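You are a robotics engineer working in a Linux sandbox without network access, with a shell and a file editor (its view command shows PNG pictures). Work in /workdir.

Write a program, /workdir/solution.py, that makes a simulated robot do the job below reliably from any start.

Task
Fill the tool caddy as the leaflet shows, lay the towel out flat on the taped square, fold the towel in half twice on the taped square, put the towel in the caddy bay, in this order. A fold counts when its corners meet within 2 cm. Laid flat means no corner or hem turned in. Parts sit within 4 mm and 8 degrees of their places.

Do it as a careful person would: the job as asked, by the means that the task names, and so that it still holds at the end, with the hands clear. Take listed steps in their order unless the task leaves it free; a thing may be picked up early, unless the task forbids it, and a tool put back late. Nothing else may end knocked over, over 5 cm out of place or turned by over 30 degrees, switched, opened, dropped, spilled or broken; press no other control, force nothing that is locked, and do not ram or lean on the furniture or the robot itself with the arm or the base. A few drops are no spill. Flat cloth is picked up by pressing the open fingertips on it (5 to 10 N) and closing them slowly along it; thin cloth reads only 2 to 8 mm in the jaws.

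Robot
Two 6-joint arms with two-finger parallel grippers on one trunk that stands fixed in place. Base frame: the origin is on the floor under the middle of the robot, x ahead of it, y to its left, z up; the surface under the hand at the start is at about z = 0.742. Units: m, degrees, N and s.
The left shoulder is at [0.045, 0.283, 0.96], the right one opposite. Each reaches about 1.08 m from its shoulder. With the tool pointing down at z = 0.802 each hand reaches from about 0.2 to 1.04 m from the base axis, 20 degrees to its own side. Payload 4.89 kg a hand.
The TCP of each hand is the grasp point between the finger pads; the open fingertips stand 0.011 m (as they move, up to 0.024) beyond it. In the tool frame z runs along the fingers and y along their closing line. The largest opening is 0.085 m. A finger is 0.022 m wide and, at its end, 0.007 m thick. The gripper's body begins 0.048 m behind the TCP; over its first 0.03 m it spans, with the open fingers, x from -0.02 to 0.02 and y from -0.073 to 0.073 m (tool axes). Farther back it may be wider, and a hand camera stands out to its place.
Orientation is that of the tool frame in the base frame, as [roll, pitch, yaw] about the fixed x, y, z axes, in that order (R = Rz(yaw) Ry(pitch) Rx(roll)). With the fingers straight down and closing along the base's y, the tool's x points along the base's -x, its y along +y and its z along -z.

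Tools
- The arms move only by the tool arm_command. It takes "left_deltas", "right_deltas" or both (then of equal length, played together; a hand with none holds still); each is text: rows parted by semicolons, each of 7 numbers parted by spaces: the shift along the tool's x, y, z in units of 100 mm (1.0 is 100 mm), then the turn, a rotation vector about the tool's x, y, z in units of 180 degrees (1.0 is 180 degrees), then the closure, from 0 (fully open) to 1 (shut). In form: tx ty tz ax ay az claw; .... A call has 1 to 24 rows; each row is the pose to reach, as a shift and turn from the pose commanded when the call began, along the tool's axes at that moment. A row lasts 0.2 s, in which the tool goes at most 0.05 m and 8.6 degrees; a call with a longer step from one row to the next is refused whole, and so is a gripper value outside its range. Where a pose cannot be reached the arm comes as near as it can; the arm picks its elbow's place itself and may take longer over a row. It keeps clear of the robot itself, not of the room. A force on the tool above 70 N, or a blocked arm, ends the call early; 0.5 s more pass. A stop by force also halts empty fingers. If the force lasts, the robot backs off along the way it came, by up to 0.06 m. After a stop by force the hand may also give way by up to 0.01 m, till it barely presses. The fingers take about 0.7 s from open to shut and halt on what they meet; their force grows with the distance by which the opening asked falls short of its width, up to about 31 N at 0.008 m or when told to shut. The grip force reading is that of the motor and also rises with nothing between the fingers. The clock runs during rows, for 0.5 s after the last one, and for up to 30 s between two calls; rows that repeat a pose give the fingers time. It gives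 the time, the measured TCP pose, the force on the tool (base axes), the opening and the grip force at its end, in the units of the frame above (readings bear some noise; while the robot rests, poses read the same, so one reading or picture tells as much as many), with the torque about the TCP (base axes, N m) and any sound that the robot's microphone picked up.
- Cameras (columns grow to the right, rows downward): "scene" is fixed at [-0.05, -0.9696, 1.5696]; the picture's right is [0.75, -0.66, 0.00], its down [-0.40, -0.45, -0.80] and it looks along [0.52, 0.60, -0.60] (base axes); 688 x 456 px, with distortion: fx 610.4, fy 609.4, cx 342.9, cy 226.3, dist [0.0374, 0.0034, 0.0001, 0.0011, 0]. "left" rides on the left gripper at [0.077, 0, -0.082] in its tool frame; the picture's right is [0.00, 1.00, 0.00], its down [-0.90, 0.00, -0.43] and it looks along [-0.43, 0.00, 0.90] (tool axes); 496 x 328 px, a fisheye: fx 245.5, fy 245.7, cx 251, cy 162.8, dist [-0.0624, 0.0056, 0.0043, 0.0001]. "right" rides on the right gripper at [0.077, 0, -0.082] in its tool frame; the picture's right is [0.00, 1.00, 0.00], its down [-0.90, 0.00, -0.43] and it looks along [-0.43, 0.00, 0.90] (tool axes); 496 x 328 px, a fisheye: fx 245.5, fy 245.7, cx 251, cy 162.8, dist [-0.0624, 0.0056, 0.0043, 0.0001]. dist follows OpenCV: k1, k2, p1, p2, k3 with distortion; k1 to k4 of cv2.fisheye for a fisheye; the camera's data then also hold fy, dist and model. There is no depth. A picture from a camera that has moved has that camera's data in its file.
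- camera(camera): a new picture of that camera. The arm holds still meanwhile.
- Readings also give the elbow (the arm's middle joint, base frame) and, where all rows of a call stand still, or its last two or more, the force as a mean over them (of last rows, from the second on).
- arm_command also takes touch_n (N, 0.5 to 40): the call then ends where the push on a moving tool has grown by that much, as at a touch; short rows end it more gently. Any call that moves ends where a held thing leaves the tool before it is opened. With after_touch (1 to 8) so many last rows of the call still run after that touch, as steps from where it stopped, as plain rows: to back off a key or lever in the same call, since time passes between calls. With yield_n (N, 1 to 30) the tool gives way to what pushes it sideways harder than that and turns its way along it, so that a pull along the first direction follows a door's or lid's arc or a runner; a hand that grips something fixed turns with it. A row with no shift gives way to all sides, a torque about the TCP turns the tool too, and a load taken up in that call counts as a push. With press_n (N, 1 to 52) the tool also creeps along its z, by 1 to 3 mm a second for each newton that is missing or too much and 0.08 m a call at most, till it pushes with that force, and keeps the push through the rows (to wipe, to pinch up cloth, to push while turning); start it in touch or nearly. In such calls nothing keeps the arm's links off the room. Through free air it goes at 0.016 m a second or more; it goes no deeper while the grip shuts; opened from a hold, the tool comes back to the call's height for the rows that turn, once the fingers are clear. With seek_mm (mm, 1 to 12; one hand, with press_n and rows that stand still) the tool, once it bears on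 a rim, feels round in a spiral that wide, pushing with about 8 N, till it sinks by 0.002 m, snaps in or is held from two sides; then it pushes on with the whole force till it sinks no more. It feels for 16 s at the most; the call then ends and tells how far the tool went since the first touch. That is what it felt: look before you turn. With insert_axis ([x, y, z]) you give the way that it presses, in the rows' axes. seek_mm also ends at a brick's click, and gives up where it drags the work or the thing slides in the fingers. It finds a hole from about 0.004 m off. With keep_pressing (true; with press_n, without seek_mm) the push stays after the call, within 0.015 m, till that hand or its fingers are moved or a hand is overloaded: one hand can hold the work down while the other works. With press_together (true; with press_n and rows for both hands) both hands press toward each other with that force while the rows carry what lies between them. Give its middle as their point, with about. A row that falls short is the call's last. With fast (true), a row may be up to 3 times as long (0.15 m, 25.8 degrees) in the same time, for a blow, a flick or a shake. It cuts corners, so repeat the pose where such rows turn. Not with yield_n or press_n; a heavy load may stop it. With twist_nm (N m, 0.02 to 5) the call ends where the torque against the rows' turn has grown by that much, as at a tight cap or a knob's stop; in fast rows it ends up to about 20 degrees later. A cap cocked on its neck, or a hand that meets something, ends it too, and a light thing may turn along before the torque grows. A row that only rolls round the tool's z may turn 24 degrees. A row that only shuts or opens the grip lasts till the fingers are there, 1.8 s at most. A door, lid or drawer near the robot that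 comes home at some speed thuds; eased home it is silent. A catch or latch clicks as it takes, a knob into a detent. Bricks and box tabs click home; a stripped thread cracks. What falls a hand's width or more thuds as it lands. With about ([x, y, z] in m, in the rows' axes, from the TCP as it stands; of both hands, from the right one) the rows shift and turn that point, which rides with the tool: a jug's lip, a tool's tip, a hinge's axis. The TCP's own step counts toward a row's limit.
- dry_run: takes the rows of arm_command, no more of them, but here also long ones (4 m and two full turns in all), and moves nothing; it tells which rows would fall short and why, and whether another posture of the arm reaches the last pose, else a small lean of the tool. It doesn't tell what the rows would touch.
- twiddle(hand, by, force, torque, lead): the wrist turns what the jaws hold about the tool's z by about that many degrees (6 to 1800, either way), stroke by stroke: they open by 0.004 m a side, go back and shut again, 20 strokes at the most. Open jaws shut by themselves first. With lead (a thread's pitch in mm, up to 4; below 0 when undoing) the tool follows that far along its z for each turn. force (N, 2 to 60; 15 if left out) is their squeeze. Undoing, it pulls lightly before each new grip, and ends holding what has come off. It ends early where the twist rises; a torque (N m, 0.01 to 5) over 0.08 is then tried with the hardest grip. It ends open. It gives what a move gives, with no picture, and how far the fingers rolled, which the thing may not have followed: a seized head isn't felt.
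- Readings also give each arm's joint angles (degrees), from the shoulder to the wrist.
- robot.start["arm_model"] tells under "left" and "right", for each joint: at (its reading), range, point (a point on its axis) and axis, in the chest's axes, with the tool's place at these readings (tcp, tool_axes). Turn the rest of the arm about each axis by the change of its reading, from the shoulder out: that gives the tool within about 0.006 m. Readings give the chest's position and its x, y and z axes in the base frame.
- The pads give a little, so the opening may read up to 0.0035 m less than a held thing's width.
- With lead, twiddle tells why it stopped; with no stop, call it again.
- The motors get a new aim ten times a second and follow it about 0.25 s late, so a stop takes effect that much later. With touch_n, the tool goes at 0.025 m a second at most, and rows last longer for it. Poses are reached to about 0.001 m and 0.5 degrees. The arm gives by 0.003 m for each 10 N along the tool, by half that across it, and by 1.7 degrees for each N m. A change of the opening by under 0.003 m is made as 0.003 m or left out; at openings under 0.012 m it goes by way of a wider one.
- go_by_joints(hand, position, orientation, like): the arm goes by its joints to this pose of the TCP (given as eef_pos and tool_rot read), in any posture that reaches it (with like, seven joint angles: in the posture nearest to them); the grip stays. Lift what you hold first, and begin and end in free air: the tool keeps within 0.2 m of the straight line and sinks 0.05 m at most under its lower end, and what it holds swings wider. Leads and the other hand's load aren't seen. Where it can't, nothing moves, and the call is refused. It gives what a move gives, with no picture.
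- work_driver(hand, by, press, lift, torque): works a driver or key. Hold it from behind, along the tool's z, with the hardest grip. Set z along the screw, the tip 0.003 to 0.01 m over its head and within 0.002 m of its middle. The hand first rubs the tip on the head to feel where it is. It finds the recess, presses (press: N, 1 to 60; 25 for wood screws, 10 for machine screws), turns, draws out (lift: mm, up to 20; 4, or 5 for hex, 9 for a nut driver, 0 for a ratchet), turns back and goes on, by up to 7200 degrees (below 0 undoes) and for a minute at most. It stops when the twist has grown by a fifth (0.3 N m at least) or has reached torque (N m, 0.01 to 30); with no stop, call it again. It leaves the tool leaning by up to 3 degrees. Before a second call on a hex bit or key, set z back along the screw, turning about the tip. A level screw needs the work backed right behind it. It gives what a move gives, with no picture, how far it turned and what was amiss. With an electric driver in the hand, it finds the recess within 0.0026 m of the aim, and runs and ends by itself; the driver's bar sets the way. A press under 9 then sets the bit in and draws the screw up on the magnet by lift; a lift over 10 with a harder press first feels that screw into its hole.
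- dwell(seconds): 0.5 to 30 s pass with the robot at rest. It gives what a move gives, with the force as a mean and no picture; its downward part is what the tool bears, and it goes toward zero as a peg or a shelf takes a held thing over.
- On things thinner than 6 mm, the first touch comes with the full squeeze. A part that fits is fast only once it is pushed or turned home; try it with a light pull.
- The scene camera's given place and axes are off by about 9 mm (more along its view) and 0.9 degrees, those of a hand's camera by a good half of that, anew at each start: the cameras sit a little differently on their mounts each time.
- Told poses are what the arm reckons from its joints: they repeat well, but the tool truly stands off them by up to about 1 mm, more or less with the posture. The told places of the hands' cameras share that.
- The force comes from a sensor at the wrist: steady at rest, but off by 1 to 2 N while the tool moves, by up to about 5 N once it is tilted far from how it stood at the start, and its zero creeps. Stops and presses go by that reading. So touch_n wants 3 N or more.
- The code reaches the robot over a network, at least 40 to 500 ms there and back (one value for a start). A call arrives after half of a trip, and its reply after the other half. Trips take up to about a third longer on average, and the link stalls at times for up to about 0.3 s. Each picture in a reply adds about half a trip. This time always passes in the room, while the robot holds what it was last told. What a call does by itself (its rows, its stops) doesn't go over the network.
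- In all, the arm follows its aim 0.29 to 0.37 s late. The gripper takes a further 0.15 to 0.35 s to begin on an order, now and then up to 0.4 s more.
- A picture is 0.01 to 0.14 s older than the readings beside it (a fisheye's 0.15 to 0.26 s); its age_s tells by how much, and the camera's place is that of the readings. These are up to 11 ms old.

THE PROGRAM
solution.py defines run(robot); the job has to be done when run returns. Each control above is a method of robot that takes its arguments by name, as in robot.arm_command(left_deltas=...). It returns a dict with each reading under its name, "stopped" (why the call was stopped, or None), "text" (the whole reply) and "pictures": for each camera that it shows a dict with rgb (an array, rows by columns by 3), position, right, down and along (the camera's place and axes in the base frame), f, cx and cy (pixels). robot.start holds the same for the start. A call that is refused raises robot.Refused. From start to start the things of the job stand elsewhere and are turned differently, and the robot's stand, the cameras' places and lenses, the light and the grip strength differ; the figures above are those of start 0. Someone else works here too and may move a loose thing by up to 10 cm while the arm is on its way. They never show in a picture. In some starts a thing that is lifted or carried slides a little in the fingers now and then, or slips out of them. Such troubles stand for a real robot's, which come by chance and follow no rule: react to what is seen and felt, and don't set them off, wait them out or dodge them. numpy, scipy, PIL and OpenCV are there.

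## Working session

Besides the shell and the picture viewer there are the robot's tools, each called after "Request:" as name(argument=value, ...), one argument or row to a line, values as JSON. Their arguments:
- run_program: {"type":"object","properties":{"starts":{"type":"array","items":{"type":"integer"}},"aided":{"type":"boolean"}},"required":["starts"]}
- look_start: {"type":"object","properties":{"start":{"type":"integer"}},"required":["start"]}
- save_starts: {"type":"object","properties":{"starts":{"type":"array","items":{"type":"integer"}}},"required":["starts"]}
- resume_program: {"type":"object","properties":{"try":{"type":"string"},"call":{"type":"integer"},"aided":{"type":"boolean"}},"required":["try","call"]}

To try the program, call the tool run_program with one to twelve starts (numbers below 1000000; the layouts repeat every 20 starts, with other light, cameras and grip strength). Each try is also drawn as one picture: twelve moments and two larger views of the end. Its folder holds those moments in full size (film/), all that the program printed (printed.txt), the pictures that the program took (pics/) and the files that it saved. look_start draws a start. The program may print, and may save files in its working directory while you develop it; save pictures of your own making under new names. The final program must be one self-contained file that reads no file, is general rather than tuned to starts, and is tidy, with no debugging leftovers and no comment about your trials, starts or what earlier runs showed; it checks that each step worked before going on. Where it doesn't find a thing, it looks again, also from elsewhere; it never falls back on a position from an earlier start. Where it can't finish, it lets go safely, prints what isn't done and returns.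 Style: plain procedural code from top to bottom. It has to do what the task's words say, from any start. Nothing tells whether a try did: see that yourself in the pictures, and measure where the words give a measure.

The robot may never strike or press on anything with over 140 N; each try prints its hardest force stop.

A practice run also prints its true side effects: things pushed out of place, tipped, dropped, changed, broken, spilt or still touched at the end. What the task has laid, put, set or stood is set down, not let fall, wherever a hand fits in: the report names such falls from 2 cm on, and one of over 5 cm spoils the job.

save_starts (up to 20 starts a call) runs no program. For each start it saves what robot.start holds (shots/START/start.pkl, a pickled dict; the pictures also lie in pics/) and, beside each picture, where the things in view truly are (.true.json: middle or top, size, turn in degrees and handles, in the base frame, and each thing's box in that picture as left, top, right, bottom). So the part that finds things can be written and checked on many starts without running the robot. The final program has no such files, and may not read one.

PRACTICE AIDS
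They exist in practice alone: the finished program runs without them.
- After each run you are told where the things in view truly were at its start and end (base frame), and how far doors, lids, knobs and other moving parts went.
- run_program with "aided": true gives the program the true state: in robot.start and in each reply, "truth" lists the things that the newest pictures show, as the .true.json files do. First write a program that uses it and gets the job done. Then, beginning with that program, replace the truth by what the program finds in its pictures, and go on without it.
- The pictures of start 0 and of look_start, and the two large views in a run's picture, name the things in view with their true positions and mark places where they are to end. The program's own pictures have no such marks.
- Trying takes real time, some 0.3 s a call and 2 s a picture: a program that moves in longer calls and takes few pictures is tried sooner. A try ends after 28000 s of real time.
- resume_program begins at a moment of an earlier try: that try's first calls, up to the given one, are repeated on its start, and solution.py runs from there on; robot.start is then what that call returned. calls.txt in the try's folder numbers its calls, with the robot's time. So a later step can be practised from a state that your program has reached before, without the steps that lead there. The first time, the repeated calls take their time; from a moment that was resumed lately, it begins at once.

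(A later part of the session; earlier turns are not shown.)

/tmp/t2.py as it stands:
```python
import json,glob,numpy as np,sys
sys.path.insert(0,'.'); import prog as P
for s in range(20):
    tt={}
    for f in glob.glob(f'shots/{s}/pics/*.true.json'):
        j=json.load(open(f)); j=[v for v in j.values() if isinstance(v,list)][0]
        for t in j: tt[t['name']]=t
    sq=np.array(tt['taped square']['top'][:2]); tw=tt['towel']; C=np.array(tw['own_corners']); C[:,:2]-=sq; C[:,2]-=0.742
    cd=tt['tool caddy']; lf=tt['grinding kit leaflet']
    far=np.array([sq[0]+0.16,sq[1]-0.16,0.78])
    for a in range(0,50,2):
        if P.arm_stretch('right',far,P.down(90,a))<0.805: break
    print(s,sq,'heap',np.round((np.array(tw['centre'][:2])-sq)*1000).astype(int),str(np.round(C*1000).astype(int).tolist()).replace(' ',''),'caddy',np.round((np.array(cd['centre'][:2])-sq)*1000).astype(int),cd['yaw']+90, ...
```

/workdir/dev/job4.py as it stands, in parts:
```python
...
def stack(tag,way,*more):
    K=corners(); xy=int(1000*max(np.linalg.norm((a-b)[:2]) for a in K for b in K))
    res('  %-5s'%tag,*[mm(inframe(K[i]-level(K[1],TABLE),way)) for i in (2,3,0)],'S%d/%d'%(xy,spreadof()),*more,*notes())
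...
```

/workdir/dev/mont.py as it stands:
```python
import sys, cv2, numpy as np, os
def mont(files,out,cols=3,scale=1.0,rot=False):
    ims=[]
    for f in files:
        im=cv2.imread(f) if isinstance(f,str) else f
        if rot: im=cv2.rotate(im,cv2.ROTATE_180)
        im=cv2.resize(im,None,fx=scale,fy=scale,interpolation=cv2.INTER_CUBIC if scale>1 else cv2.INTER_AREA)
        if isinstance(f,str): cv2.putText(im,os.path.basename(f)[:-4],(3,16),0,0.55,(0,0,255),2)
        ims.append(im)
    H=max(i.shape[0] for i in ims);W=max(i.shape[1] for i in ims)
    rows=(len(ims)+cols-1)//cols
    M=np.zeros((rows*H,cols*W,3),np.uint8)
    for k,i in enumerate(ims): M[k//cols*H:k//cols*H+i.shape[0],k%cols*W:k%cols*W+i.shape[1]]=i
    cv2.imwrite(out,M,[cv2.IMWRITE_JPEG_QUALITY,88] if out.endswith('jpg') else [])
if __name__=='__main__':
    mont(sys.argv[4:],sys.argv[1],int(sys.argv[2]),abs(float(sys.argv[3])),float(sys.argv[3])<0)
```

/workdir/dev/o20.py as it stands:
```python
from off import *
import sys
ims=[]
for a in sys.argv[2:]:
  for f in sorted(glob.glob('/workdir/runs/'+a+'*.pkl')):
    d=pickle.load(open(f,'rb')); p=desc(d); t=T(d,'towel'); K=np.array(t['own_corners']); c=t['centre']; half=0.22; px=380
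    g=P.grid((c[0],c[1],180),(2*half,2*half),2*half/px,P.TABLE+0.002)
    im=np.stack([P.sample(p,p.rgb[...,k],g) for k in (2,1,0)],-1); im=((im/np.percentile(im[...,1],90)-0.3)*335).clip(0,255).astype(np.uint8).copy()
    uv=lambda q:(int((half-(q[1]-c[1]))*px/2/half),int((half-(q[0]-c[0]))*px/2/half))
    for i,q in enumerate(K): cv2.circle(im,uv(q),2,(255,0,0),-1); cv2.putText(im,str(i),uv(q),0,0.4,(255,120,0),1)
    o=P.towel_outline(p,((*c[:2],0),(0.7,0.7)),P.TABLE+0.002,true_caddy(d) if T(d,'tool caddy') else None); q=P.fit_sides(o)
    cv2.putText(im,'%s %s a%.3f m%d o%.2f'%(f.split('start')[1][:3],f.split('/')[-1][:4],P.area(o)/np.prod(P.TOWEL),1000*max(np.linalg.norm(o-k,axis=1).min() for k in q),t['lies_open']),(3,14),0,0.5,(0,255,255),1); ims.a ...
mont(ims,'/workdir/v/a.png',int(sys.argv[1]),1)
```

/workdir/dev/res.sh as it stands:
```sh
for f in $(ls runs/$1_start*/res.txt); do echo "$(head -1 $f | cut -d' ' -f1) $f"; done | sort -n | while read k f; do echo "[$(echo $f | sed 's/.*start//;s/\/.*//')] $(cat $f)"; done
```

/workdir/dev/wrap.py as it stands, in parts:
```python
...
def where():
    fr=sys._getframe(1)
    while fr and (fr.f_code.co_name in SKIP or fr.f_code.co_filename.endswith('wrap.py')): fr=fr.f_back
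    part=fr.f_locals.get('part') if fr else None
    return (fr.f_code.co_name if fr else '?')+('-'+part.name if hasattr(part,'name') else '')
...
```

```bash
cd /workdir; ls runs/049_start411 | grep pkl | tr '\n' ' '; echo; ls runs/049_start407 | grep pkl | tr '\n' ' '; echo; ls runs/049_start420 | grep pkl | tr '\n' ' '; bash dev/res.sh 048 | grep -E '^\[|lay'
```

```text
p001_right_search.pkl p002_right_calibrate_right.pkl p003_right_calibrate_right.pkl p004_right_calibrate_right.pkl p005_right_calibrate_right.pkl p006_right_calibrate_right.pkl p007_right_calibrate_right.pkl p008_left_calibrate_left.pkl p009_left_calibrate_left.pkl p010_left_calibrate_left.pkl p011_left_calibrate_left.pkl p012_left_calibrate_left.pkl p013_left_find_towel.pkl p014_left_find_towel.pkl p015_left_still_there.pkl p016_right_still_there.pkl p017_left_find_towel.pkl p018_left_find_towel.pkl p019_left_still_there.pkl p020_right_still_there.pkl p021_left_find_towel.pkl p022_left_still_there.pkl p023_right_still_there.pkl p024_left_find_towel.pkl p025_left_still_there.pkl p026_right_still_there.pkl p027_left_sight_corner.pkl p028_right_sight_corner.pkl p029_left_sight_corner.pkl p030_right_sight_corner.pkl p031_left_once.pkl p032_left_still_there.pkl p033_right_still_there.pkl p034_left_twice.pkl p035_left_still_there.pkl p036_left_lifted.pkl p037_left_bay.pkl 
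p001_right_search.pkl p002_right_calibrate_right.pkl p003_right_calibrate_right.pkl p004_right_calibrate_right.pkl p005_right_calibrate_right.pkl p006_right_calibrate_right.pkl p007_right_calibrate_right.pkl p008_left_calibrate_left.pkl p009_left_calibrate_left.pkl p010_left_calibrate_left.pkl p011_left_calibrate_left.pkl p012_left_calibrate_left.pkl p013_left_find_towel.pkl p014_left_still_there.pkl p015_right_still_there.pkl p016_left_find_towel.pkl p017_left_still_there.pkl p018_right_still_there.pkl p019_left_find_towel.pkl p020_left_still_there.pkl p021_right_still_there.pkl p022_left_find_towel.pkl p023_left_find_towel.pkl p024_left_still_there.pkl p025_right_still_there.pkl p026_left_find_towel.pkl p027_left_find_towel.pkl p028_left_still_there.pkl p029_right_still_there.pkl p030_left_find_towel.pkl p031_left_find_towel.pkl p032_left_still_there.pkl p033_right_still_there.pkl p034_left_find_towel.pkl p035_left_find_towel.pkl p036_left_still_there.pkl p037_right_still_there.pkl p038_left_find_towel.pkl p039_left_find_towel.pkl p040_left_still_there.pkl p041_right_still_there.pkl p042_left_find_towel.pkl p043_left_find_towel.pkl 
p001_right_search.pkl p002_right_calibrate_right.pkl p003_right_calibrate_right.pkl p004_right_calibrate_right.pkl p005_right_calibrate_right.pkl p006_right_calibrate_right.pkl p007_right_calibrate_right.pkl p008_left_calibrate_left.pkl p009_left_calibrate_left.pkl p010_left_calibrate_left.pkl p011_left_calibrate_left.pkl p012_left_calibrate_left.pkl p013_left_find_towel.pkl p014_left_find_towel.pkl p015_left_still_there.pkl p016_right_still_there.pkl p017_left_find_towel.pkl p018_left_still_there.pkl p019_right_still_there.pkl p020_left_find_towel.pkl p021_left_find_towel.pkl p022_left_still_there.pkl p023_right_still_there.pkl p024_left_find_towel.pkl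 p025_left_find_towel.pkl p026_left_still_there.pkl p027_right_still_there.pkl p028_left_find_towel.pkl p029_left_still_there.pkl p030_right_still_there.pkl p031_left_find_towel.pkl p032_left_find_towel.pkl p033_left_still_there.pkl p034_right_still_there.pkl p035_left_find_towel.pkl p036_left_still_there.pkl p037_right_still_there.pkl p038_left_find_towel.pkl p039_left_still_there.pkl p040_right_still_there.pkl p041_left_sight_corner.pkl p042_right_sight_corner.pkl p043_left_sight_corner.pkl p044_right_sight_corner.pkl p045_left_once.pkl p046_left_still_there.pkl p047_right_still_there.pkl p048_left_twice.pkl p049_left_still_there.pkl p050_left_lifted.pkl p051_left_bay.pkl [409] 0 two 0.048
lay True z[2,1,1,3] open 0.99 top 11 hem32 g[27,27]
[410] 1 two 0.055
lay True z[1,3,1,3] open 0.98 top 9 hem32 g[26,26]
[401] 2 one 0.055
lay True z[2,1,1,2] open 0.99 top 11 hem32 g[24,43]
[404] 3 two 0.048
lay True z[2,1,1,3] open 0.98 top 10 hem32 g[25,28]
[403] 4 two 0.055
lay True z[1,1,1,1] open 0.99 top 10 hem32 g[27,24]
[417] 5 one 0.055
lay True z[1,1,1,2] open 0.99 top 11 hem32 g[36,28]
[408] 6 two 0.048
lay True z[2,1,1,1] open 0.98 top 10 hem32 g[24,29]
[400] 7 two 0.055
lay False z[1,1,1,2] open 0.93 top 28 hem32 g[66,27]
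lay True z[1,1,1,2] open 0.98 top 13 hem32 g[27,27]
[413] 8 one 0.055
lay True z[1,1,1,2] open 0.99 top 10 hem32 g[31,28]
[412] 9 two 0.048
lay True z[1,5,1,2] open 0.98 top 10 hem32 g[24,24]
[405] 10 two 0.055
lay True z[1,2,1,3] open 0.97 top 10 hem32 g[34,27]
[415] 11 one 0.055
lay True z[1,1,1,2] open 0.98 top 10 hem32 g[24,24]
```

```bash
cd /workdir/dev; python o20.py 4 049_start411/p021 049_start442/p02[0-1]_left_find 049_start420/p020 049_start423/p0[12][901]_left_find 049_start407/p019 049_start406/p0[12][901]_left_find 049_start426/p0[12][901]_left_find 049_start427/p0[12][901]_left_find 049_start447/p0[12][901]_left_find 2>&1 | tail -3
```

```text
(no output)
```

View /workdir/v/a.png

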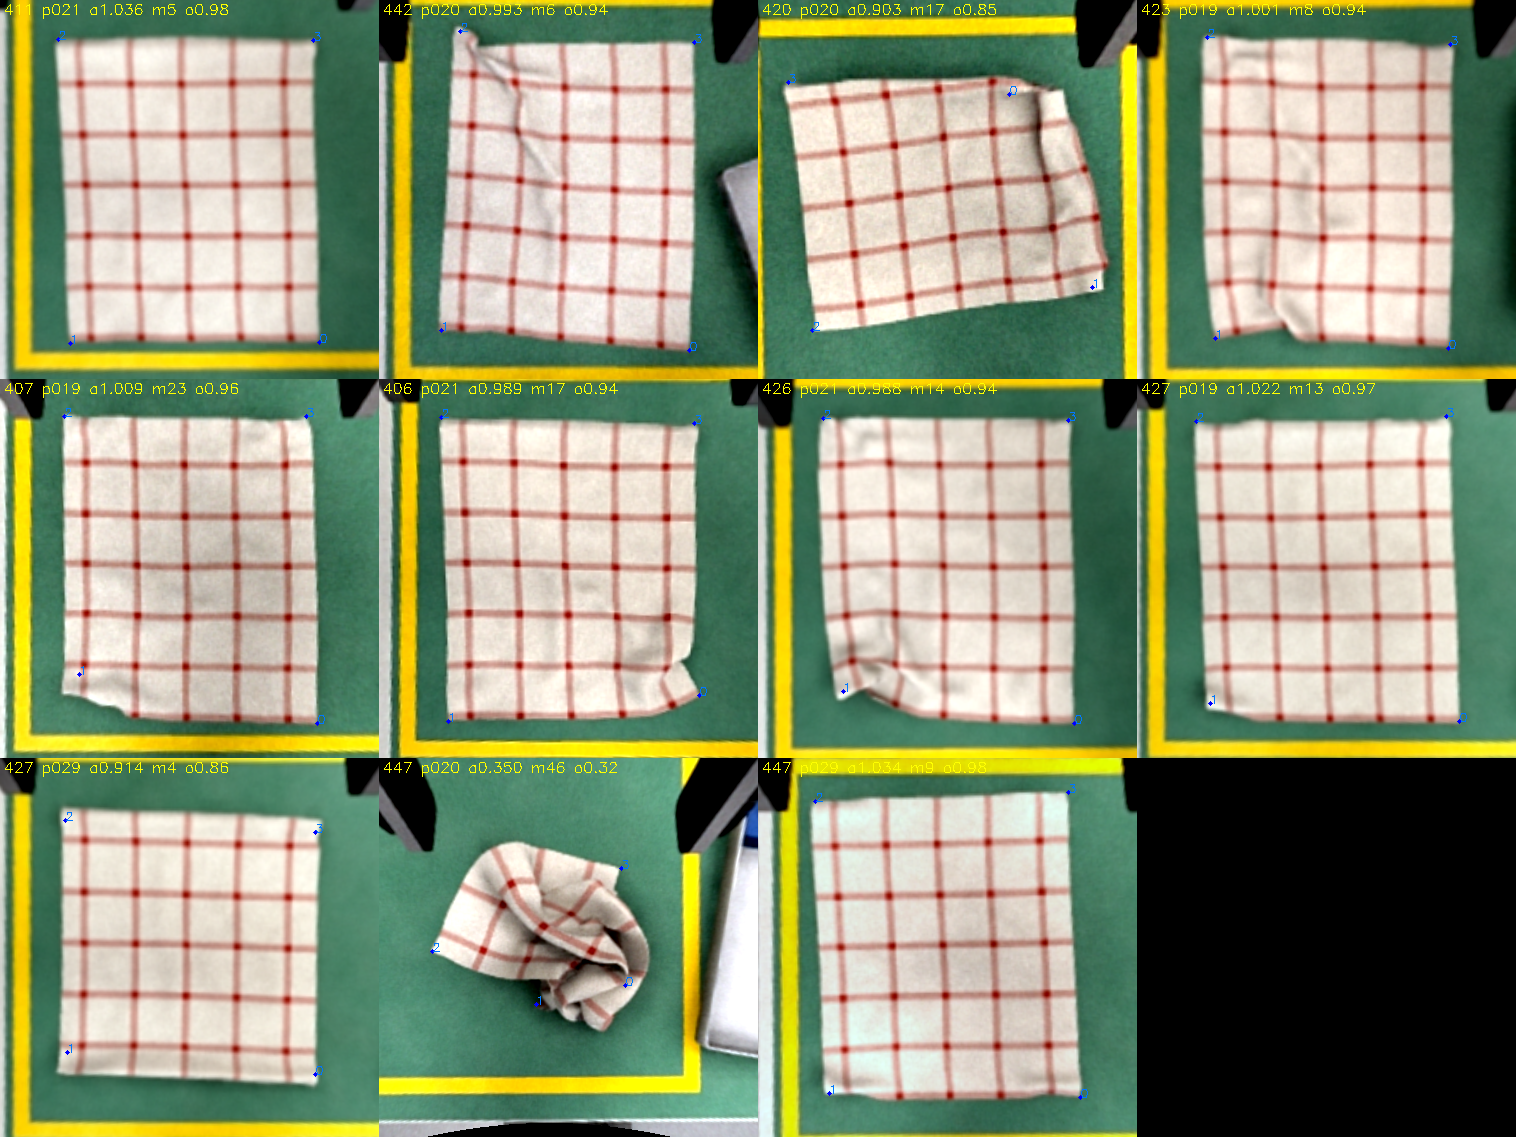

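```bash
cd /workdir; for r in 045 046 047; do for d in runs/${r}_start*; do s=${d##*start}; l=$((s%20)); if [[ " 0 2 6 7 " == *" $l "* ]]; then echo "== $r $s (L$l)"; grep -E 'lay|FAIL|ONCE' $d/res.txt | cut -c1-110; fi; done; done; cat dev/o18.py; cat dev/fu.py | head -60; cat dev/t2.py | head -60
```

```text
== 045 320 (L0)
lay False z[1,1,1,4] open 0.96 top 16 g[84,25]
lay True z[1,1,1,17] open 0.98 top 17 g[28,31]
  ONCE  [0,2,1] [0,4,4] top 9 len [183,174] g[28,25]
== 045 322 (L2)
lay True z[1,13,1,1] open 0.97 top 13 g[29,25]
  ONCE  [1,23,0] [-5,6,2] top 16 len [163,181] g[25,29]
== 045 326 (L6)
FAILED Unfinished('the sieve was not found')
== 045 327 (L7)
lay False z[1,1,1,3] open 0.75 top 43 g[28,28]
lay False z[1,1,1,1] open 0.80 top 17 g[32,36]
lay False z[1,1,4,1] open 0.81 top 19 g[32,43]
lay False z[1,1,8,1] open 0.72 top 28 g[28,24]
FAILED Unfinished('an arm was stopped on its way')
== 046 342 (L2)
lay True z[1,11,1,2] open 0.99 top 11 hem32 g[23,29]
  ONCE  [-1,4,1] [-3,2,2] top 9 len [183,180] g[29,29]
== 046 346 (L6)
lay False z[1,1,1,2] open 0.95 top 14 hem32 g[23,26]
lay False z[1,1,4,1] open 0.95 top 16 hem32 g[36,33]
lay True z[1,3,2,1] open 0.98 top 12 hem01 g[23,26]
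  ONCE  [-1,-3,1] [6,16,0] top 17 len [180,176] g[26,26]
== 046 347 (L7)
lay False z[1,1,1,1] open 0.75 top 30 hem32 g[24,32]
lay False z[1,10,3,6] open 0.99 top 12 hem12 g[24,28]
lay False z[1,15,1,3] open 0.99 top 15 hem03 g[24,24]
lay False z[1,15,1,3] open 0.95 top 21 hem03 g[28,41]
FAILED Unfinished('an arm was stopped on its way')
== 046 362 (L2)
lay True z[2,15,1,1] open 0.98 top 15 hem32 g[29,29]
  ONCE  [29,34,-1] [6,11,1] top 12 len [145,175] g[23,29] missl missl missl missl
== 046 367 (L7)
lay False z[1,1,1,1] open 0.76 top 44 hem32 g[32,32]
lay False z[1,1,3,6] open 0.98 top 12 hem12 g[23,20]
lay False z[1,1,1,3] open 0.99 top 10 hem03 g[29,29]
FAILED Unfinished('an arm was stopped on its way')
== 047 382 (L2)
lay True z[1,15,1,2] open 0.98 top 15 hem32 g[27,27]
  ONCE  [34,30,0] [1,6,1] top 8 len [144,177] g[23,23]
== 047 387 (L7)
lay False z[1,1,1,3] open 0.75 top 30 hem32 g[23,23]
lay False z[1,1,1,5] open 0.94 top 26 hem12 g[19,76]
lay False z[3,7,1,3] open 0.97 top 11 hem03 g[23,23]
lay False z[4,1,1,4] open 0.99 top 17 hem10 g[23,27]
lay False z[3,1,1,4] open 0.98 top 17 hem10 g[19,23]
lay True z[5,1,1,3] open 0.98 top 16 hem10 g[23,23]
  ONCE  [-3,1,2] [-29,17,-1] top 12 len [182,175] g[30,27]
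import glob,re,sys,numpy as np
from scipy.spatial.transform import Rotation as R
# o18.py runglob : press_evenly iterations as height(mm):uneven
for f in sorted(glob.glob(f'/workdir/runs/{sys.argv[1]}/log.txt')):
    L=open(f).read().split('\n'); seq={}
    for i,l in enumerate(L):
        if 'press_evenly' in l:
            for m in re.finditer(r'([lr]) \[[^\]]*\] F\[([^\]]*)\] T\[([^\]]*)\] R\[([^\]]*)\] gap ([\d.]+)',l):
                rot=R.from_euler('xyz',eval('['+m[4]+']'),degrees=True); F=rot.inv().apply(eval('['+m[2]+']')); T=rot.inv().apply(eval('['+m[3]+']')); s=float(m[5])+0.007
                seq.setdefault(m[1],[]).append('%.1f:%+.1f(%.0f)'%(1000*rot.apply([0,1,0])[2]*s,(T[0]+0.022*F[1])/(max(-F[2],4)*s/2),-F[2]))
            if 'press_evenly' not in L[i+1]:
                for h,v in seq.items(): print(f.split('/')[-2][4:],h,*v)
                seq={}
"""fold experiments"""
import sys; sys.path.insert(0,'/workdir/dev')
from t2 import *
def inframe(v,way): return np.array([v@heading(way),v@heading(way+90),v[2]])
def show(bot,tag,way,origin,cams=('left',),hands=True):
    for c in cams: D['tag']=tag; bot.robot.camera(camera=c)
    res('  %-6s'%tag,' '.join('%d%s'%(i,mm(inframe(k-level(origin,TABLE),way))) for i,k in enumerate(corners())),' '.join(h[0]+mm(inframe(fingertips(bot,h)-level(origin,TABLE),way)) for h in HANDS) if hands else '')
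def edge(ends,sign,insets,rightcam=1,splay=0):
    """ends: hand -> end of the edge; sign +1: outside at line-90. rightcam +1 outward, -1 inward"""
    line=bearing(ends['left']-ends['right']); out=line-90*sign
    return {h:SimpleNamespace(point=level(ends[h]-s*insets[h]*heading(line),TABLE),out=out,side=s*sign,splay=splay,yaw=line if h=='right' and rightcam>0 else line-180) for h,s in SIDES.items()}
def grab(bot,G,bite):
    P.hover(bot,G,bite); g=P.pinch(bot,G,bite); return mm(np.array([g[h] for h in G])*10)
def under(bot,G,way,total,depth,F,free,tag,drop=0.025):
    """F: where the free edge's middle is to lie; free(): (middle, outside bearing)"""
    a,b=fingertips(bot,'left'),fingertips(bot,'right'); w=np.linalg.norm(a-b)+0.002; m=level((a+b)/2,TABLE); out=G['left'].out; way=nearest(way,out); F=level(F,TABLE)
    u=heading(way); u0=heading(out); L=total-depth; R=total/2-depth; top=L+0.04
    ok=move(bot,hold_poses(G,[(m-0.01*u0+0.07*Z,out,w),(m-0.35*L*u0+0.85*L*Z,out,w),(F+top*Z,(out+way)/2,w),(F+0.05*u+top*Z,way,w)]),step=0.035,hold=3)
    pass
    ok&=move(bot,hold_poses(G,[(F+0.035*u+(L+0.005)*Z,way,w),(F-(total/2+0.03)*u+R*Z,way,w)]),step=0.025); show(bot,'back'+tag,way,F,('left','right'))
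    E,way2=free(); way2=nearest(way2,way); u2=heading(way2); S=level(E,TABLE)-total/2*u2
    ok&=move(bot,hold_poses(G,[(S+R*np.cos(np.radians(a))*u2+R*np.sin(np.radians(a))*Z,way2,w) for a in np.linspace(90,np.degrees(np.arcsin(drop/R)),6)]),step=0.02); show(bot,'there'+tag,way,F,('left','right'))
    P.let_go_of_edge(bot,G)
    if not ok: res('  NOT OK')
    return way2
def flip(bot,G,total,depth,tag,drop=0.012,over=0.0):
    a,b=fingertips(bot,'left'),fingertips(bot,'right'); w=np.linalg.norm(a-b)+0.002; m=level((a+b)/2,TABLE); out=G['left'].out; u=heading(out)
    E=(G['left'].point+G['right'].point)/2; S=E-total/2*u; R=total/2-depth
    ok=move(bot,hold_poses(G,[(S+(R+over*(a>90))*np.cos(np.radians(a))*u+(R*0.85*np.sin(np.radians(a))*(a<180)+drop*(a==180))*Z,out,w) for a in np.linspace(0,180,10)[1:]]),step=0.025); show(bot,'there'+tag,out+180,S-total/2*u,('left','scene'))
    move(bot,{h:[(None,None,0.05)] for h in G},hold=1); rise(bot,G,0.07)
    if not ok: res('  NOT OK')
    return out+180

import glob,pickle
def restore(robot,tag,runs):
    """find the try this was resumed from by the clock"""
    for f in sorted(glob.glob('/workdir/runs/%s/p*_left_%s.pkl'%(runs,tag))):
        d=pickle.load(open(f,'rb'))
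        if np.allclose(d['r']['left_eef_pos'],robot.start.get('left_eef_pos',[9,9,9]),atol=3e-4) or ('left' in robot.start.get('pictures',{}) and np.allclose(d['pic']['position'],robot.start['pictures']['left']['position'],atol=3e-4)): break
    else: raise Exception('no source')
    bot=begin(robot); bot.reading={**d['r'],**{k:v for k,v in robot.start.items() if k.startswith(('left_','right_'))}}
    bot.mount['left']=d['mount']; bot.gain['left']=d['gain']
    for t in d['truth']: D['truth'].setdefault(t['name'],t)
    for g in sorted(glob.glob(os.path.dirname(f)+'/p*.pkl'))[:4]:
        for t in pickle.load(open(g,'rb'))['truth']: D['truth'].setdefault(t['name'],t)
    t=truth('taped square'); bot.square=np.r_[(t.get('top') or t['centre'])[:2],0.0]; bot.caddy=tcaddy()
    for h in HANDS: bot.opening[h]=0.0 if gap(bot,h)<0.009 else min(OPEN,gap(bot,h))
    bot.source=f.split('/')[-2]; return bot
def scoop(bot,G,bite,roll=3):
    """edge pinch with the outer finger lower"""
    P.hover(bot,G,bite); ways={}
    for h,g in G.items():
        point,op=pinch_spot(g,bite); R=Rotation.from_rotvec(roll*heading(g.out+90),degrees=True)
        ways[h]=[]
        for z in (0.03,0.012,0.006,0.004):
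            p,t,o=tips(h,point+z*Z,g.yaw,op,True,g.splay); ways[h].append((p,R*t,o))
    move(bot,ways,hold=3); move(bot,{h:[()] for h in G},rows=4,press_n=PRESS)
    shares=[*zip(np.linspace(0.15,0.85,4),np.linspace(op,0.02,5)[1:]),(1.0,0.0)]
    move(bot,{h:[(pose(bot,h)[0]-s*(op/2-0.005)*heading(g.out),None,w) for s,w in shares] for h,g in G.items()},hold=6,press_n=PRESS)
    return mm(np.array([gap(bot,h) for h in G])*10)
"""dev helpers for the towel code in prog.py"""
import sys; sys.path.insert(0,'/workdir/dev')
from wrap import *
from prog import *
def corners(): return np.array(truth('towel')['own_corners'])
def mm(v): return str(np.round(np.array(v)*1000).astype(int).tolist()).replace(' ','')
def rel(i,j): K=corners(); return '%d-%d:%s'%(i,j,mm(K[i]-K[j]))
def spreadof(): K=corners(); return int(1000*max(np.linalg.norm(a-b) for a in K for b in K))
def state():
    t=truth('towel'); C=corners(); d=lambda i,j:int(1000*np.linalg.norm(C[i]-C[j]))
    return '01:%d 12:%d 23:%d 03:%d z%s open %.2f top %d'%(d(0,1),d(1,2),d(2,3),d(0,3),mm(C[:,2]-TABLE),t['lies_open'],1000*(t['top_z']-TABLE))
def rels(b=1): return ' '.join(rel(i,b) for i in range(4) if i!=b)+' top %d SPREAD %d'%(1000*(truth('towel')['top_z']-TABLE),spreadof())
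def peek(bot,tag='peek'): D['tag']=tag; look(bot,'left')
def tcaddy():
    t=truth('tool caddy'); a=t['yaw']+90; return np.r_[(np.array(t['centre'])+0.115*heading(a))[:2],a]
def seen(bot,tag,c,h): D['tag']=tag; return P.find_towel(bot,c,h)
def spy_pinch():
    """logs how far the corners moved in each pinch"""
    orig=P.pinch
    def spy(bot,spots,opening,drifts):
        K=corners(); g=orig(bot,spots,opening,drifts); msg=' '.join('%s%.1f'%(h[0],1000*g[h]) for h in g)
        if D.get('spy'): peek(bot,'pinched'); msg+=' moved '+mm((corners()-K)[:,:2])
        res('   pinch',msg); return g
    P.pinch=spy
def resume(robot,square,caddy=None):
    bot=begin(robot); bot.square=np.array(square,float); bot.caddy=caddy
    for h in HANDS: bot.opening[h]=0.0 if gap(bot,h)<0.009 else min(OPEN,gap(bot,h))
    return bot
def dry(bot,ways):
    deltas={}
    for h,way in ways.items():
        o,R=pose(bot,h); back=R.inv()
        deltas[h+'_deltas']=';'.join(' '.join('%.5f'%v for v in [*back.apply(p-o)*10,*(back*t).as_rotvec()/np.pi,np.clip(1-g/OPEN,0,1)]) for p,t,g in way)
    try: return bot.robot.dry_run(**deltas)['text']
    except Exception as e: return 'REFUSED '+str(e)
```

```bash
cd /workdir; cat dev/wrap.py; cat dev/off.py
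```

```text
"""dev harness: logs calls, saves pictures with truth."""
import sys, pickle, time, builtins, traceback, os, shutil, inspect
sys.path.insert(0,'/workdir')
import numpy as np
import prog as P
D={'n':0,'calls':0,'t0':time.time(),'truth':{},'bot':None}
def log(*a):
    with open('log.txt','a') as f: builtins.print(*a,file=f)
def res(*a):
    with open('res.txt','a') as f: builtins.print(*a,file=f)
    log('##',*a)
SKIP=('move','travel','hop','look','look_from','arm_command','camera','where','f','<lambda>','<module>','wrapped','carry_part','rise','view_towel','<dictcomp>','spy')
def where():
    fr=sys._getframe(1)
    while fr and (fr.f_code.co_name in SKIP or fr.f_code.co_filename.endswith('wrap.py')): fr=fr.f_back
    part=fr.f_locals.get('part') if fr else None
    return (fr.f_code.co_name if fr else '?')+('-'+part.name if hasattr(part,'name') else '')
def short(v):
    if isinstance(v,np.ndarray): return str(np.round(v,4).tolist()).replace(' ','') if v.size<13 else 'arr%s'%(v.shape,)
    if isinstance(v,(tuple,list)): return '('+','.join(short(x) for x in v[:8])+')'
    if isinstance(v,(float,np.floating)): return '%.4f'%v
    if isinstance(v,dict): return v.get('name') or '{'+','.join('%s:%s'%(k,short(x)) for k,x in v.items())+'}'
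    if hasattr(v,'__dict__'): return 'ns'
    return str(v)[:60]
class Proxy:
    def __init__(s,robot): s.r=robot; s.start=robot.start; s.Refused=robot.Refused; s.note(robot.start)
    def note(s,r):
        for t in r.get('truth') or []: D['truth'][t['name']]=t
    def arm_command(s,**kw):
        r=s.r.arm_command(**kw); D['calls']+=1
        hs=[h for h in P.HANDS if h+'_deltas' in kw]
        extra=[l[:170] for l in r['text'].split('\n') if l and not l.startswith(('clock','left_','right_','chest','left joints','right joints'))]
        log('%3d %6.1f %4.0f %-18s'%(D['calls'],r['clock'],time.time()-D['t0'],where()),' | '.join('%s %s F%s%s gap %.4f g%.0f'%(h[0],r[h+'_eef_pos'],r[h+'_ft_force'],' T%s R%s'%(r[h+'_torque'],r[h+'_tool_rot']) if 'press_n' in kw or D.get('torque') else '',r[h+'_finger_gap'],r[h+'_grasp_force']) for h in hs).replace(', ',','),{k:v for k,v in kw.items() if 'deltas' not in k} or '',extra or '')
        return r
    def dwell(s,**kw): D['calls']+=1; return s.r.dwell(**kw)
    def dry_run(s,**kw): D['calls']+=1; return s.r.dry_run(**kw)
    def go_by_joints(s,**kw): D['calls']+=1; return s.r.go_by_joints(**kw)
    def camera(s,camera):
        r=s.r.camera(camera=camera); D['calls']+=1; D['n']+=1; s.note(r); bot=D['bot']; tag=D.pop('tag',None) or where()
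        d=dict(pic=r['pictures'][camera],truth=r.get('truth'),r={k:v for k,v in bot.reading.items() if k not in('pictures','truth','arm_model')},tag=tag,cam=camera)
        if camera in bot.gain: d.update(gain=bot.gain[camera],mount=bot.mount[camera])
        pickle.dump(d,open('p%03d_%s_%s.pkl'%(D['n'],camera,tag),'wb'))
        log('%3d   pic %d %s %s'%(D['calls'],D['n'],camera,tag))
        return r
def watch(*names):
    for name in names:
        def make(fn,name):
            def wrapped(*a,**k):
                v=fn(*a,**k); log('      %s(%s) -> %s'%(name,','.join(x.name for x in a if hasattr(x,'name')),short(v))); return v
            return wrapped
        setattr(P,name,make(getattr(P,name),name))
def begin(robot):
    shutil.copy('/workdir/prog.py','prog_used.py')
    D['bot']=bot=P.start(Proxy(robot)); return bot
def truth(name): return D['truth'].get(name)
def guarded(fn,*a):
    try: fn(*a); return True
    except Exception as e:
        log(traceback.format_exc()); res('FAILED',repr(e)[:200]); return False
def ticket(tag):
    for k in range(100):
        try: os.close(os.open(f'/tmp/ticket_{tag}_{k}',os.O_CREAT|os.O_EXCL)); return k
        except FileExistsError: pass
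import sys; sys.path.insert(0,'/workdir'); sys.path.insert(0,'/workdir/dev')
import prog as P, numpy as np, cv2, time, glob, pickle
from vis0 import load,T,N,top,virt
from mont import mont
from scipy.spatial.transform import Rotation as Rot
def desc(d,mount=None,gain=None):
    h=d['cam']; r=d['r']
    if gain is None: gain=d.get('gain'); gain=P.white_balance(d['pic']['rgb'].astype(float)) if gain is None else gain
    if mount is None: mount=d.get('mount',np.zeros(6))
    return P.describe(d['pic'],mount,gain,np.array(r[h+'_eef_pos']),Rot.from_euler('xyz',r[h+'_tool_rot'],degrees=True),r[h+'_finger_gap'])
def true_caddy(d):
    t=T(d,'tool caddy'); a=t['yaw']+90; return np.r_[(np.array(t['centre'])+0.115*P.heading(a))[:2],a]
def true_tray(d):
    t=T(d,'white drying tray'); return np.r_[t['centre'][:2],t['yaw']+90]
def err(a,b): return None if a is None else '[%.1f %.1f %.1f]'%(1000*(a[0]-b[0]),1000*(a[1]-b[1]),P.nearest(a[2]-b[2],0) if len(a)>2 and len(b)>2 else 0)
def classes(p):
    im=p.white[...,None]*[220,220,220]+p.blue[...,None]*[255,0,0]+p.green[...,None]*[0,160,0]+p.yellow[...,None]*[0,255,255]+p.red[...,None]*[0,0,255]
    return (im.clip(0,255)*(0.4+0.6*p.free[...,None])).astype(np.uint8)
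def shown(p): return ((p.rgb[...,::-1]*200).clip(0,255)*(0.5+0.5*p.free[...,None])+(1-p.free[...,None])*[60,0,60]).clip(0,255).astype(np.uint8)
```

```bash
cd /workdir/dev; ls ../runs/049_start427 | grep find_towel | tr '\n' ' '; ls ../runs/049_start406 | grep find_towel | tr '\n' ' ';  ls ../runs/049_start422 | grep find_towel | tr '\n' ' '; python o20.py 4 049_start427/p02[2-6]_left_find 049_start407/p02[2367]_left_find 049_start406/p02[2-9]_left_find 2>&1 | tail -3; python o18.py '04[567]_start3?7' | head -20;  python o18.py '048*'
```

```text
p013_left_find_towel.pkl p016_left_find_towel.pkl p019_left_find_towel.pkl p022_left_find_towel.pkl p023_left_find_towel.pkl p026_left_find_towel.pkl p029_left_find_towel.pkl p032_left_find_towel.pkl p035_left_find_towel.pkl p038_left_find_towel.pkl p013_left_find_towel.pkl p014_left_find_towel.pkl p015_left_find_towel.pkl p018_left_find_towel.pkl p021_left_find_towel.pkl p024_left_find_towel.pkl p027_left_find_towel.pkl p030_left_find_towel.pkl p031_left_find_towel.pkl p034_left_find_towel.pkl p037_left_find_towel.pkl p040_left_find_towel.pkl p013_left_find_towel.pkl p016_left_find_towel.pkl p017_left_find_towel.pkl p020_left_find_towel.pkl p023_left_find_towel.pkl p026_left_find_towel.pkl p029_left_find_towel.pkl p030_left_find_towel.pkl p033_left_find_towel.pkl p036_left_find_towel.pkl p039_left_find_towel.pkl start327 l -0.2:+1.5(6) -0.5:+1.0(6) -0.5:+1.1(7) -0.8:+1.1(7) -1.1:+0.7(8)
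start327 r 0.2:-1.0(6) 0.3:-1.0(8) 0.6:-1.3(7) 0.9:-1.0(6) 0.9:-0.7(7)
start327 l 0.2:+0.8(3) 0.1:+1.1(7) -0.6:+0.9(6) -1.3:+1.3(7) -2.4:-1.0(6) -1.9:-0.7(7) -1.4:+0.3(9)
start327 r 0.3:-1.0(7) 0.6:-1.2(7) 1.3:-1.1(6) 2.7:-0.8(7) 3.9:+1.0(7) 3.9:+0.8(7) 3.0:-0.3(7)
start327 l 0.1:+0.8(9) -0.5:+0.7(7) -1.2:+0.1(7) -1.2:+0.1(6) -1.2:+0.1(7)
start327 r 0.1:-1.0(8) 0.6:-1.0(6) 1.3:-0.8(7) 2.3:+0.7(8) 2.1:+0.0(6)
start327 l -0.4:+0.8(7) -0.4:+1.0(8) -0.4:+0.9(7) -0.4:+0.8(7) -0.4:+0.7(7) -0.4:+0.9(7)
start327 r 0.6:-0.7(9) 0.5:-1.1(6) 1.3:-0.8(8) 1.8:+1.1(7) 1.8:+1.5(8) 1.3:+0.2(7)
start337 l -0.3:+1.0(8) -0.6:+0.9(8) -1.2:+0.4(8) -1.2:+0.3(8) -1.2:+0.4(8) -1.2:+0.4(8) -1.2:+0.6(5)
start337 r -0.0:-1.0(8) 0.4:-1.3(7) 1.1:-1.3(6) 2.2:+0.8(8) 1.7:+0.6(6) 1.2:-0.6(7) 1.2:-0.2(8)
start337 l 0.1:+1.1(7) -0.4:+1.0(6) -0.7:+1.3(6) -1.6:-0.3(6) -1.4:+0.0(6) -0.9:+1.3(8) -1.2:+1.4(6)
start337 r 0.4:-2.1(8) 0.7:-2.1(8) 1.0:-1.9(6) 1.8:+0.1(7) 1.8:+0.1(7) 1.4:-0.4(8) 1.3:-0.6(6)
start337 l -0.1:+1.2(9) -0.3:+1.2(6) -1.0:+1.4(6) -1.8:-0.5(7) -1.8:-0.5(7) -1.4:-0.2(8)
start337 r 0.1:-2.1(8) 0.6:-2.6(7) 0.9:-2.1(7) 1.7:-0.4(6) 1.6:-0.6(7) 1.6:-0.7(7)
start337 l 0.0:-0.2(5) 0.6:-0.6(8) 1.1:-0.5(8) 1.7:+0.8(6) 1.5:-0.0(6)
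start337 r -0.4:+0.2(8) -0.8:-0.1(6) -1.3:-0.6(6) -1.2:-0.6(7) -1.2:-1.1(6)
start337 l -0.1:+1.2(6) -0.8:+1.3(7) -1.9:+1.1(6) -3.2:+0.2(7)
start347 l -0.4:+0.9(8) -0.7:+0.9(7) -1.1:+0.4(7) -1.1:+0.2(7) -1.1:+0.5(7)
start347 r 0.1:-0.2(6) 0.4:-0.4(7) 0.8:-0.4(7) 1.7:-0.6(6) 2.9:+0.4(6)
start347 l 0.4:-1.2(8) 0.8:-0.9(7) 1.1:-0.1(8) 1.1:-0.1(8) 1.2:-0.1(8) 1.2:-0.2(6)
start400 l -1.3:+0.1(10)
start400 r 1.3:-0.4(9)
start400 l -1.2:+1.1(6) -1.2:+0.7(6)
start400 r 1.1:-0.8(8) 1.3:-0.1(7)
start401 l -1.3:+0.5(8) -1.5:-0.2(8)
start401 r 1.2:-0.5(9) 1.2:-0.6(8)
start403 l -1.2:+0.6(9)
start403 r 1.3:+0.1(9)
start404 l -1.2:+0.2(8)
start404 r 1.3:-0.2(9)
start405 l -1.2:+0.8(8) -1.3:+0.2(5)
start405 r 1.3:+0.2(9) 1.3:+0.2(8)
start408 l -1.2:+0.1(8)
start408 r 1.2:+0.4(9)
start409 l -1.3:+0.1(10) -1.4:+0.4(6) -1.6:-0.6(7)
start409 r 1.2:-0.8(8) 1.2:-0.3(9) 1.3:-0.4(7)
start410 l -1.2:-0.0(10)
start410 r 1.4:-0.1(8)
start412 l -1.3:-0.2(10) -1.3:-0.0(9) -1.3:-0.5(6) -1.3:-0.1(6) -1.3:-0.4(6)
start412 r 1.1:-0.4(10) 1.1:-0.5(7) 1.5:+0.6(6) 1.4:+0.7(8) 1.5:+0.5(8)
start413 l -1.4:-0.1(11) -1.4:-0.2(8) -1.4:-0.2(8) -1.4:-0.2(9)
start413 r 1.2:-0.7(9) 1.2:-0.8(7) 1.6:+0.8(8) 1.4:-0.1(7)
start415 l -1.3:+0.2(5) -1.5:-1.3(6) -1.3:-0.8(6)
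start415 r 1.2:-1.2(8) 1.3:-0.9(6) 1.3:-0.5(8)
start417 l -1.3:-0.2(9)
start417 r 1.3:-0.2(7)
```

View /workdir/v/a.png

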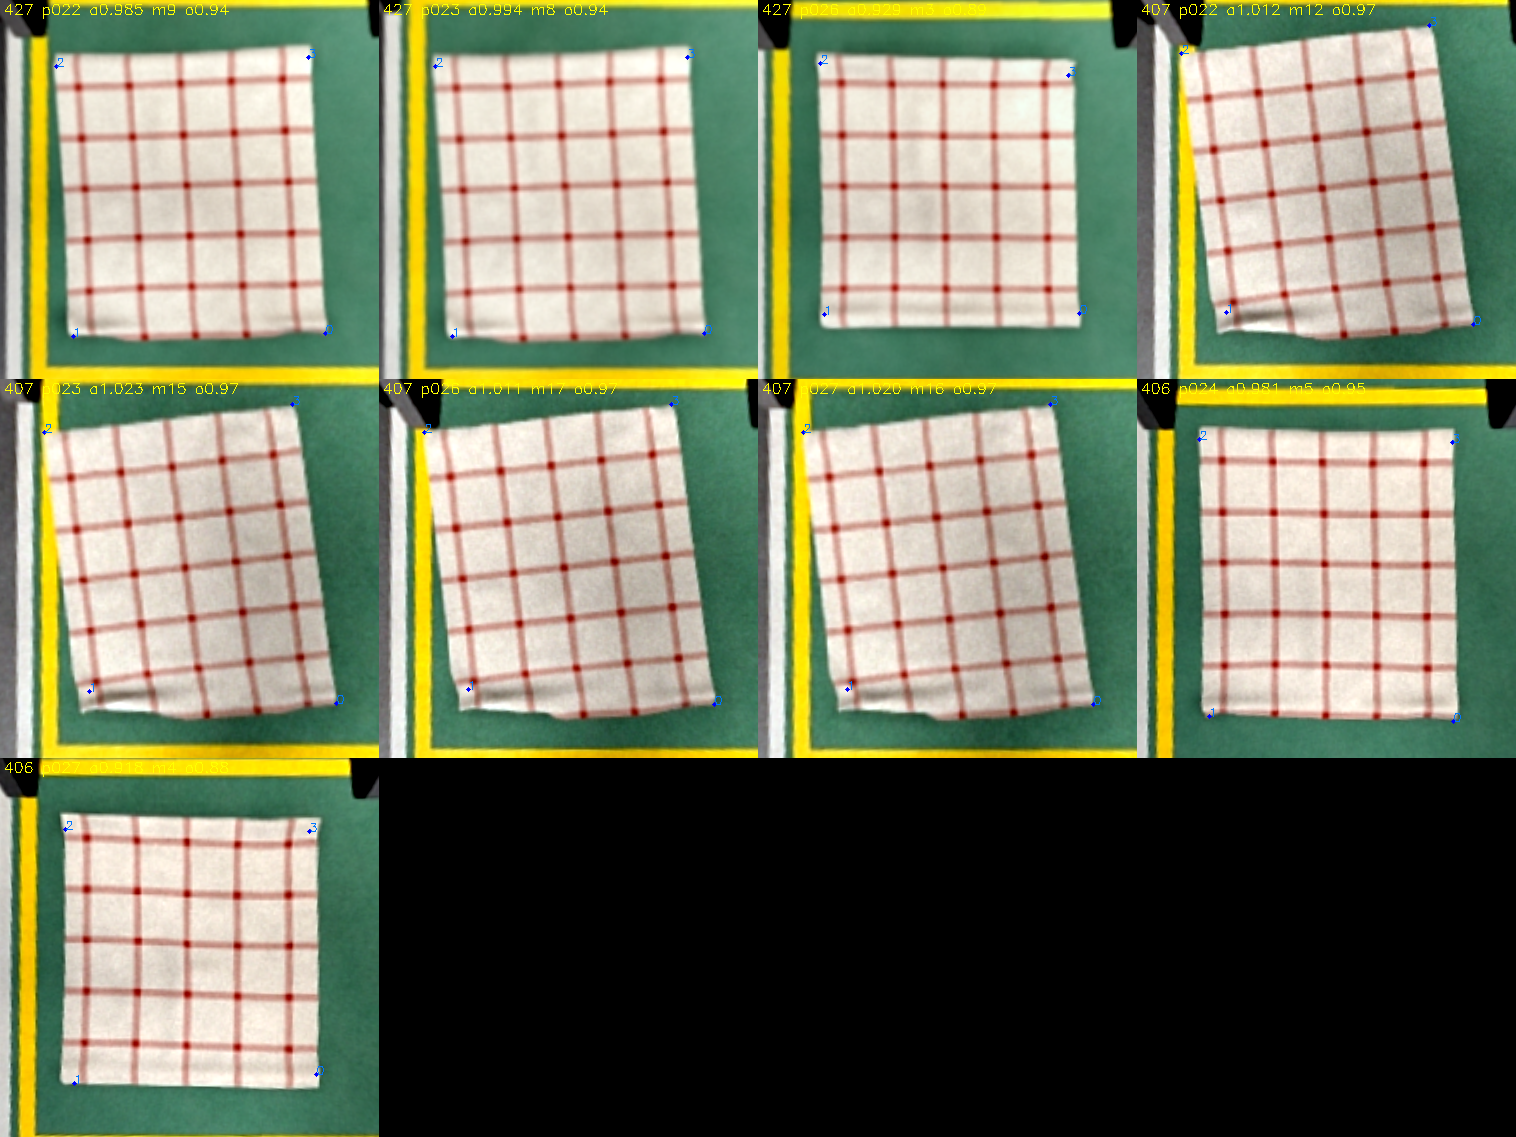

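```bash
mkdir -p /workdir/dev && cd /workdir/dev && cat > chain.py <<'E'
import numpy as np, sys
from scipy.ndimage import gaussian_filter1d
def path(points,step):
    out=[np.array(points[0],float)]
    for a,b in zip(points,points[1:]):
        a,b=np.array(a,float),np.array(b,float); n=max(1,int(np.ceil(np.linalg.norm(b-a)/step-1e-6)))
        out+=[a+(b-a)*k/n for k in range(1,n+1)]
    return np.array(out)
def sim(rowsets,curls,mu=0.8,c=0.018,drag=0.3,L=0.317,T=None):
    n=14; l=L/n; dt=1e-4; g=9.81
    T=T or max(len(r) for r in rowsets)*0.2+1.2; ts=np.arange(0,T,dt)
    H=np.array([np.stack([gaussian_filter1d(np.interp(ts,0.6+0.2*np.arange(len(r)),r[:,k]),0.06/dt,mode='nearest') for k in (0,1)],-1) for r in rowsets])
    H=np.repeat(H,len(curls),0); B=len(H); rest=np.zeros((B,n-1)); rest[:,-1]=np.radians(np.tile(curls,len(rowsets)))
    ang=-np.pi/2+np.c_[np.zeros(B),rest.cumsum(1)]
    x=H[:,0,None,:]+np.concatenate([np.zeros((B,1,2)),(l*np.stack([np.cos(ang),np.sin(ang)],-1)).cumsum(1)],1); v=np.zeros_like(x)
    m=np.full((1,n+1,1),l); m[0,-1]=l/2; kb=g*c**3/l; ks=2e5
    for i in range(len(ts)):
        d=x[:,1:]-x[:,:-1]; r=np.linalg.norm(d,axis=-1,keepdims=True); u=d/r; nrm=np.stack([-u[...,1],u[...,0]],-1); dv=v[:,1:]-v[:,:-1]
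        f=np.zeros_like(x); t=(ks*(r-l)+20*(dv*u).sum(-1,keepdims=True))*u
        th=np.arctan2(u[:,:-1,0]*u[:,1:,1]-u[:,:-1,1]*u[:,1:,0],(u[:,:-1]*u[:,1:]).sum(-1)); w=(dv*nrm).sum(-1)/l
        M=kb*((th-rest)+0.01*(w[:,1:]-w[:,:-1])); Mp=np.c_[np.zeros(B),M,np.zeros(B)]
        t=t+((Mp[:,:-1]-Mp[:,1:])/l)[...,None]*nrm
        f[:,:-1]+=t; f[:,1:]-=t
        v+=dt*(f/m-drag*v); v[...,1]-=g*dt
        hit=(x[...,1]+v[...,1]*dt<0)&(v[...,1]<0); dn=np.where(hit,-v[...,1],0); v[...,1]+=dn
        v[...,0]-=np.sign(v[...,0])*np.minimum(abs(v[...,0]),mu*dn)
        v[:,0]=(H[:,i]-x[:,0])/dt; x+=v*dt
    tucked=(x[:,-1,0]>x[:,-2,0])|(x[:,-2,0]>x[:,-3,0])|(x[:,-3,0]>x[:,-4,0])
    return tucked.reshape(len(rowsets),-1),x[:,-1,0].reshape(len(rowsets),-1)
if __name__=='__main__':
    curls=[0,15,25,35,45,55,65,75,90,110]
    taut=[(-.245,.335),(-.13,.285),(-.05,.245),(.05,.14)]
    V={'old':path([(-.2,.36),(-.17,.30),(.053,.06)],.03),'taut25':path(taut,.025),'taut50':path(taut,.05),
       'fastA':path([(-.22,.34),(-.12,.31),(-.01,.22),(.07,.12)],1),
       'fastB':path([(-.22,.35),(-.08,.31),(.03,.21),(.08,.12)],1),
       'fastC':path([(-.24,.37),(-.10,.34),(.0,.24),(.06,.12)],1),
       'fastD':path([(-.22,.33),(-.09,.26),(.02,.16),(.08,.10)],1),
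       'swingA':path([(-.05,.35),(-.15,.35),(-.15,.33),(-.08,.25),(.02,.15)],1),
       'swingB':path([(-.05,.35),(-.10,.35),(-.15,.35),(-.15,.34),(-.11,.31),(-.07,.28),(-.04,.24),(-.01,.2),(.02,.16)],1),
       'swingC':path([(0,.35),(-.14,.35),(-.14,.35),(-.06,.27),(.02,.17),(.05,.12)],1),
       }
    for kw in (dict(),dict(drag=3),dict(mu=0.5),dict(c=0.025)):
        t,e=sim(list(V.values()),curls,**kw); print(kw)
        for k,a,b in zip(V,t,e): print('  %-8s'%k,''.join('X' if q else '.' for q in a),int(1000*b[0]))
E
time python chain.py
```

```text
{}
  old      .XXX...... -172
  taut25   ........X. -186
  taut50   .......... -181
  fastA    .......... -127
  fastB    .......... -91
  fastC    .......... -100
  fastD    X......... 15
  swingA   .......... -150
  swingB   .......... -70
  swingC   .......... -139
{'drag': 3}
  old      .XX....... -179
  taut25   .......... -187
  taut50   .......... -192
  fastA    .......... -174
  fastB    .......... -131
  fastC    .......... -147
  fastD    .......... -171
  swingA   XXXXXXX.X. -144
  swingB   .......... -139
  swingC   .......... -176
{'mu': 0.5}
  old      .XXXX..... -172
  taut25   .......... -176
  taut50   .......... -171
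  fastA    .......... -113
  fastB    .......... -67
  fastC    .......... -81
  fastD    X......... 77
  swingA   .......... -119
  swingB   .......... -52
  swingC   .......... -110
{'c': 0.025}
  old      .XXXXXXXX. -173
  taut25   ......XXXX -187
  taut50   ........XX -189
  fastA    .......... -133
  fastB    .......... -93
  fastC    .......... -101
  fastD    X......... -9
  swingA   .......... -147
  swingB   .........X -79
  swingC   .......... -129
real	0m34.883s
user	0m34.958s
sys	0m0.100s
```

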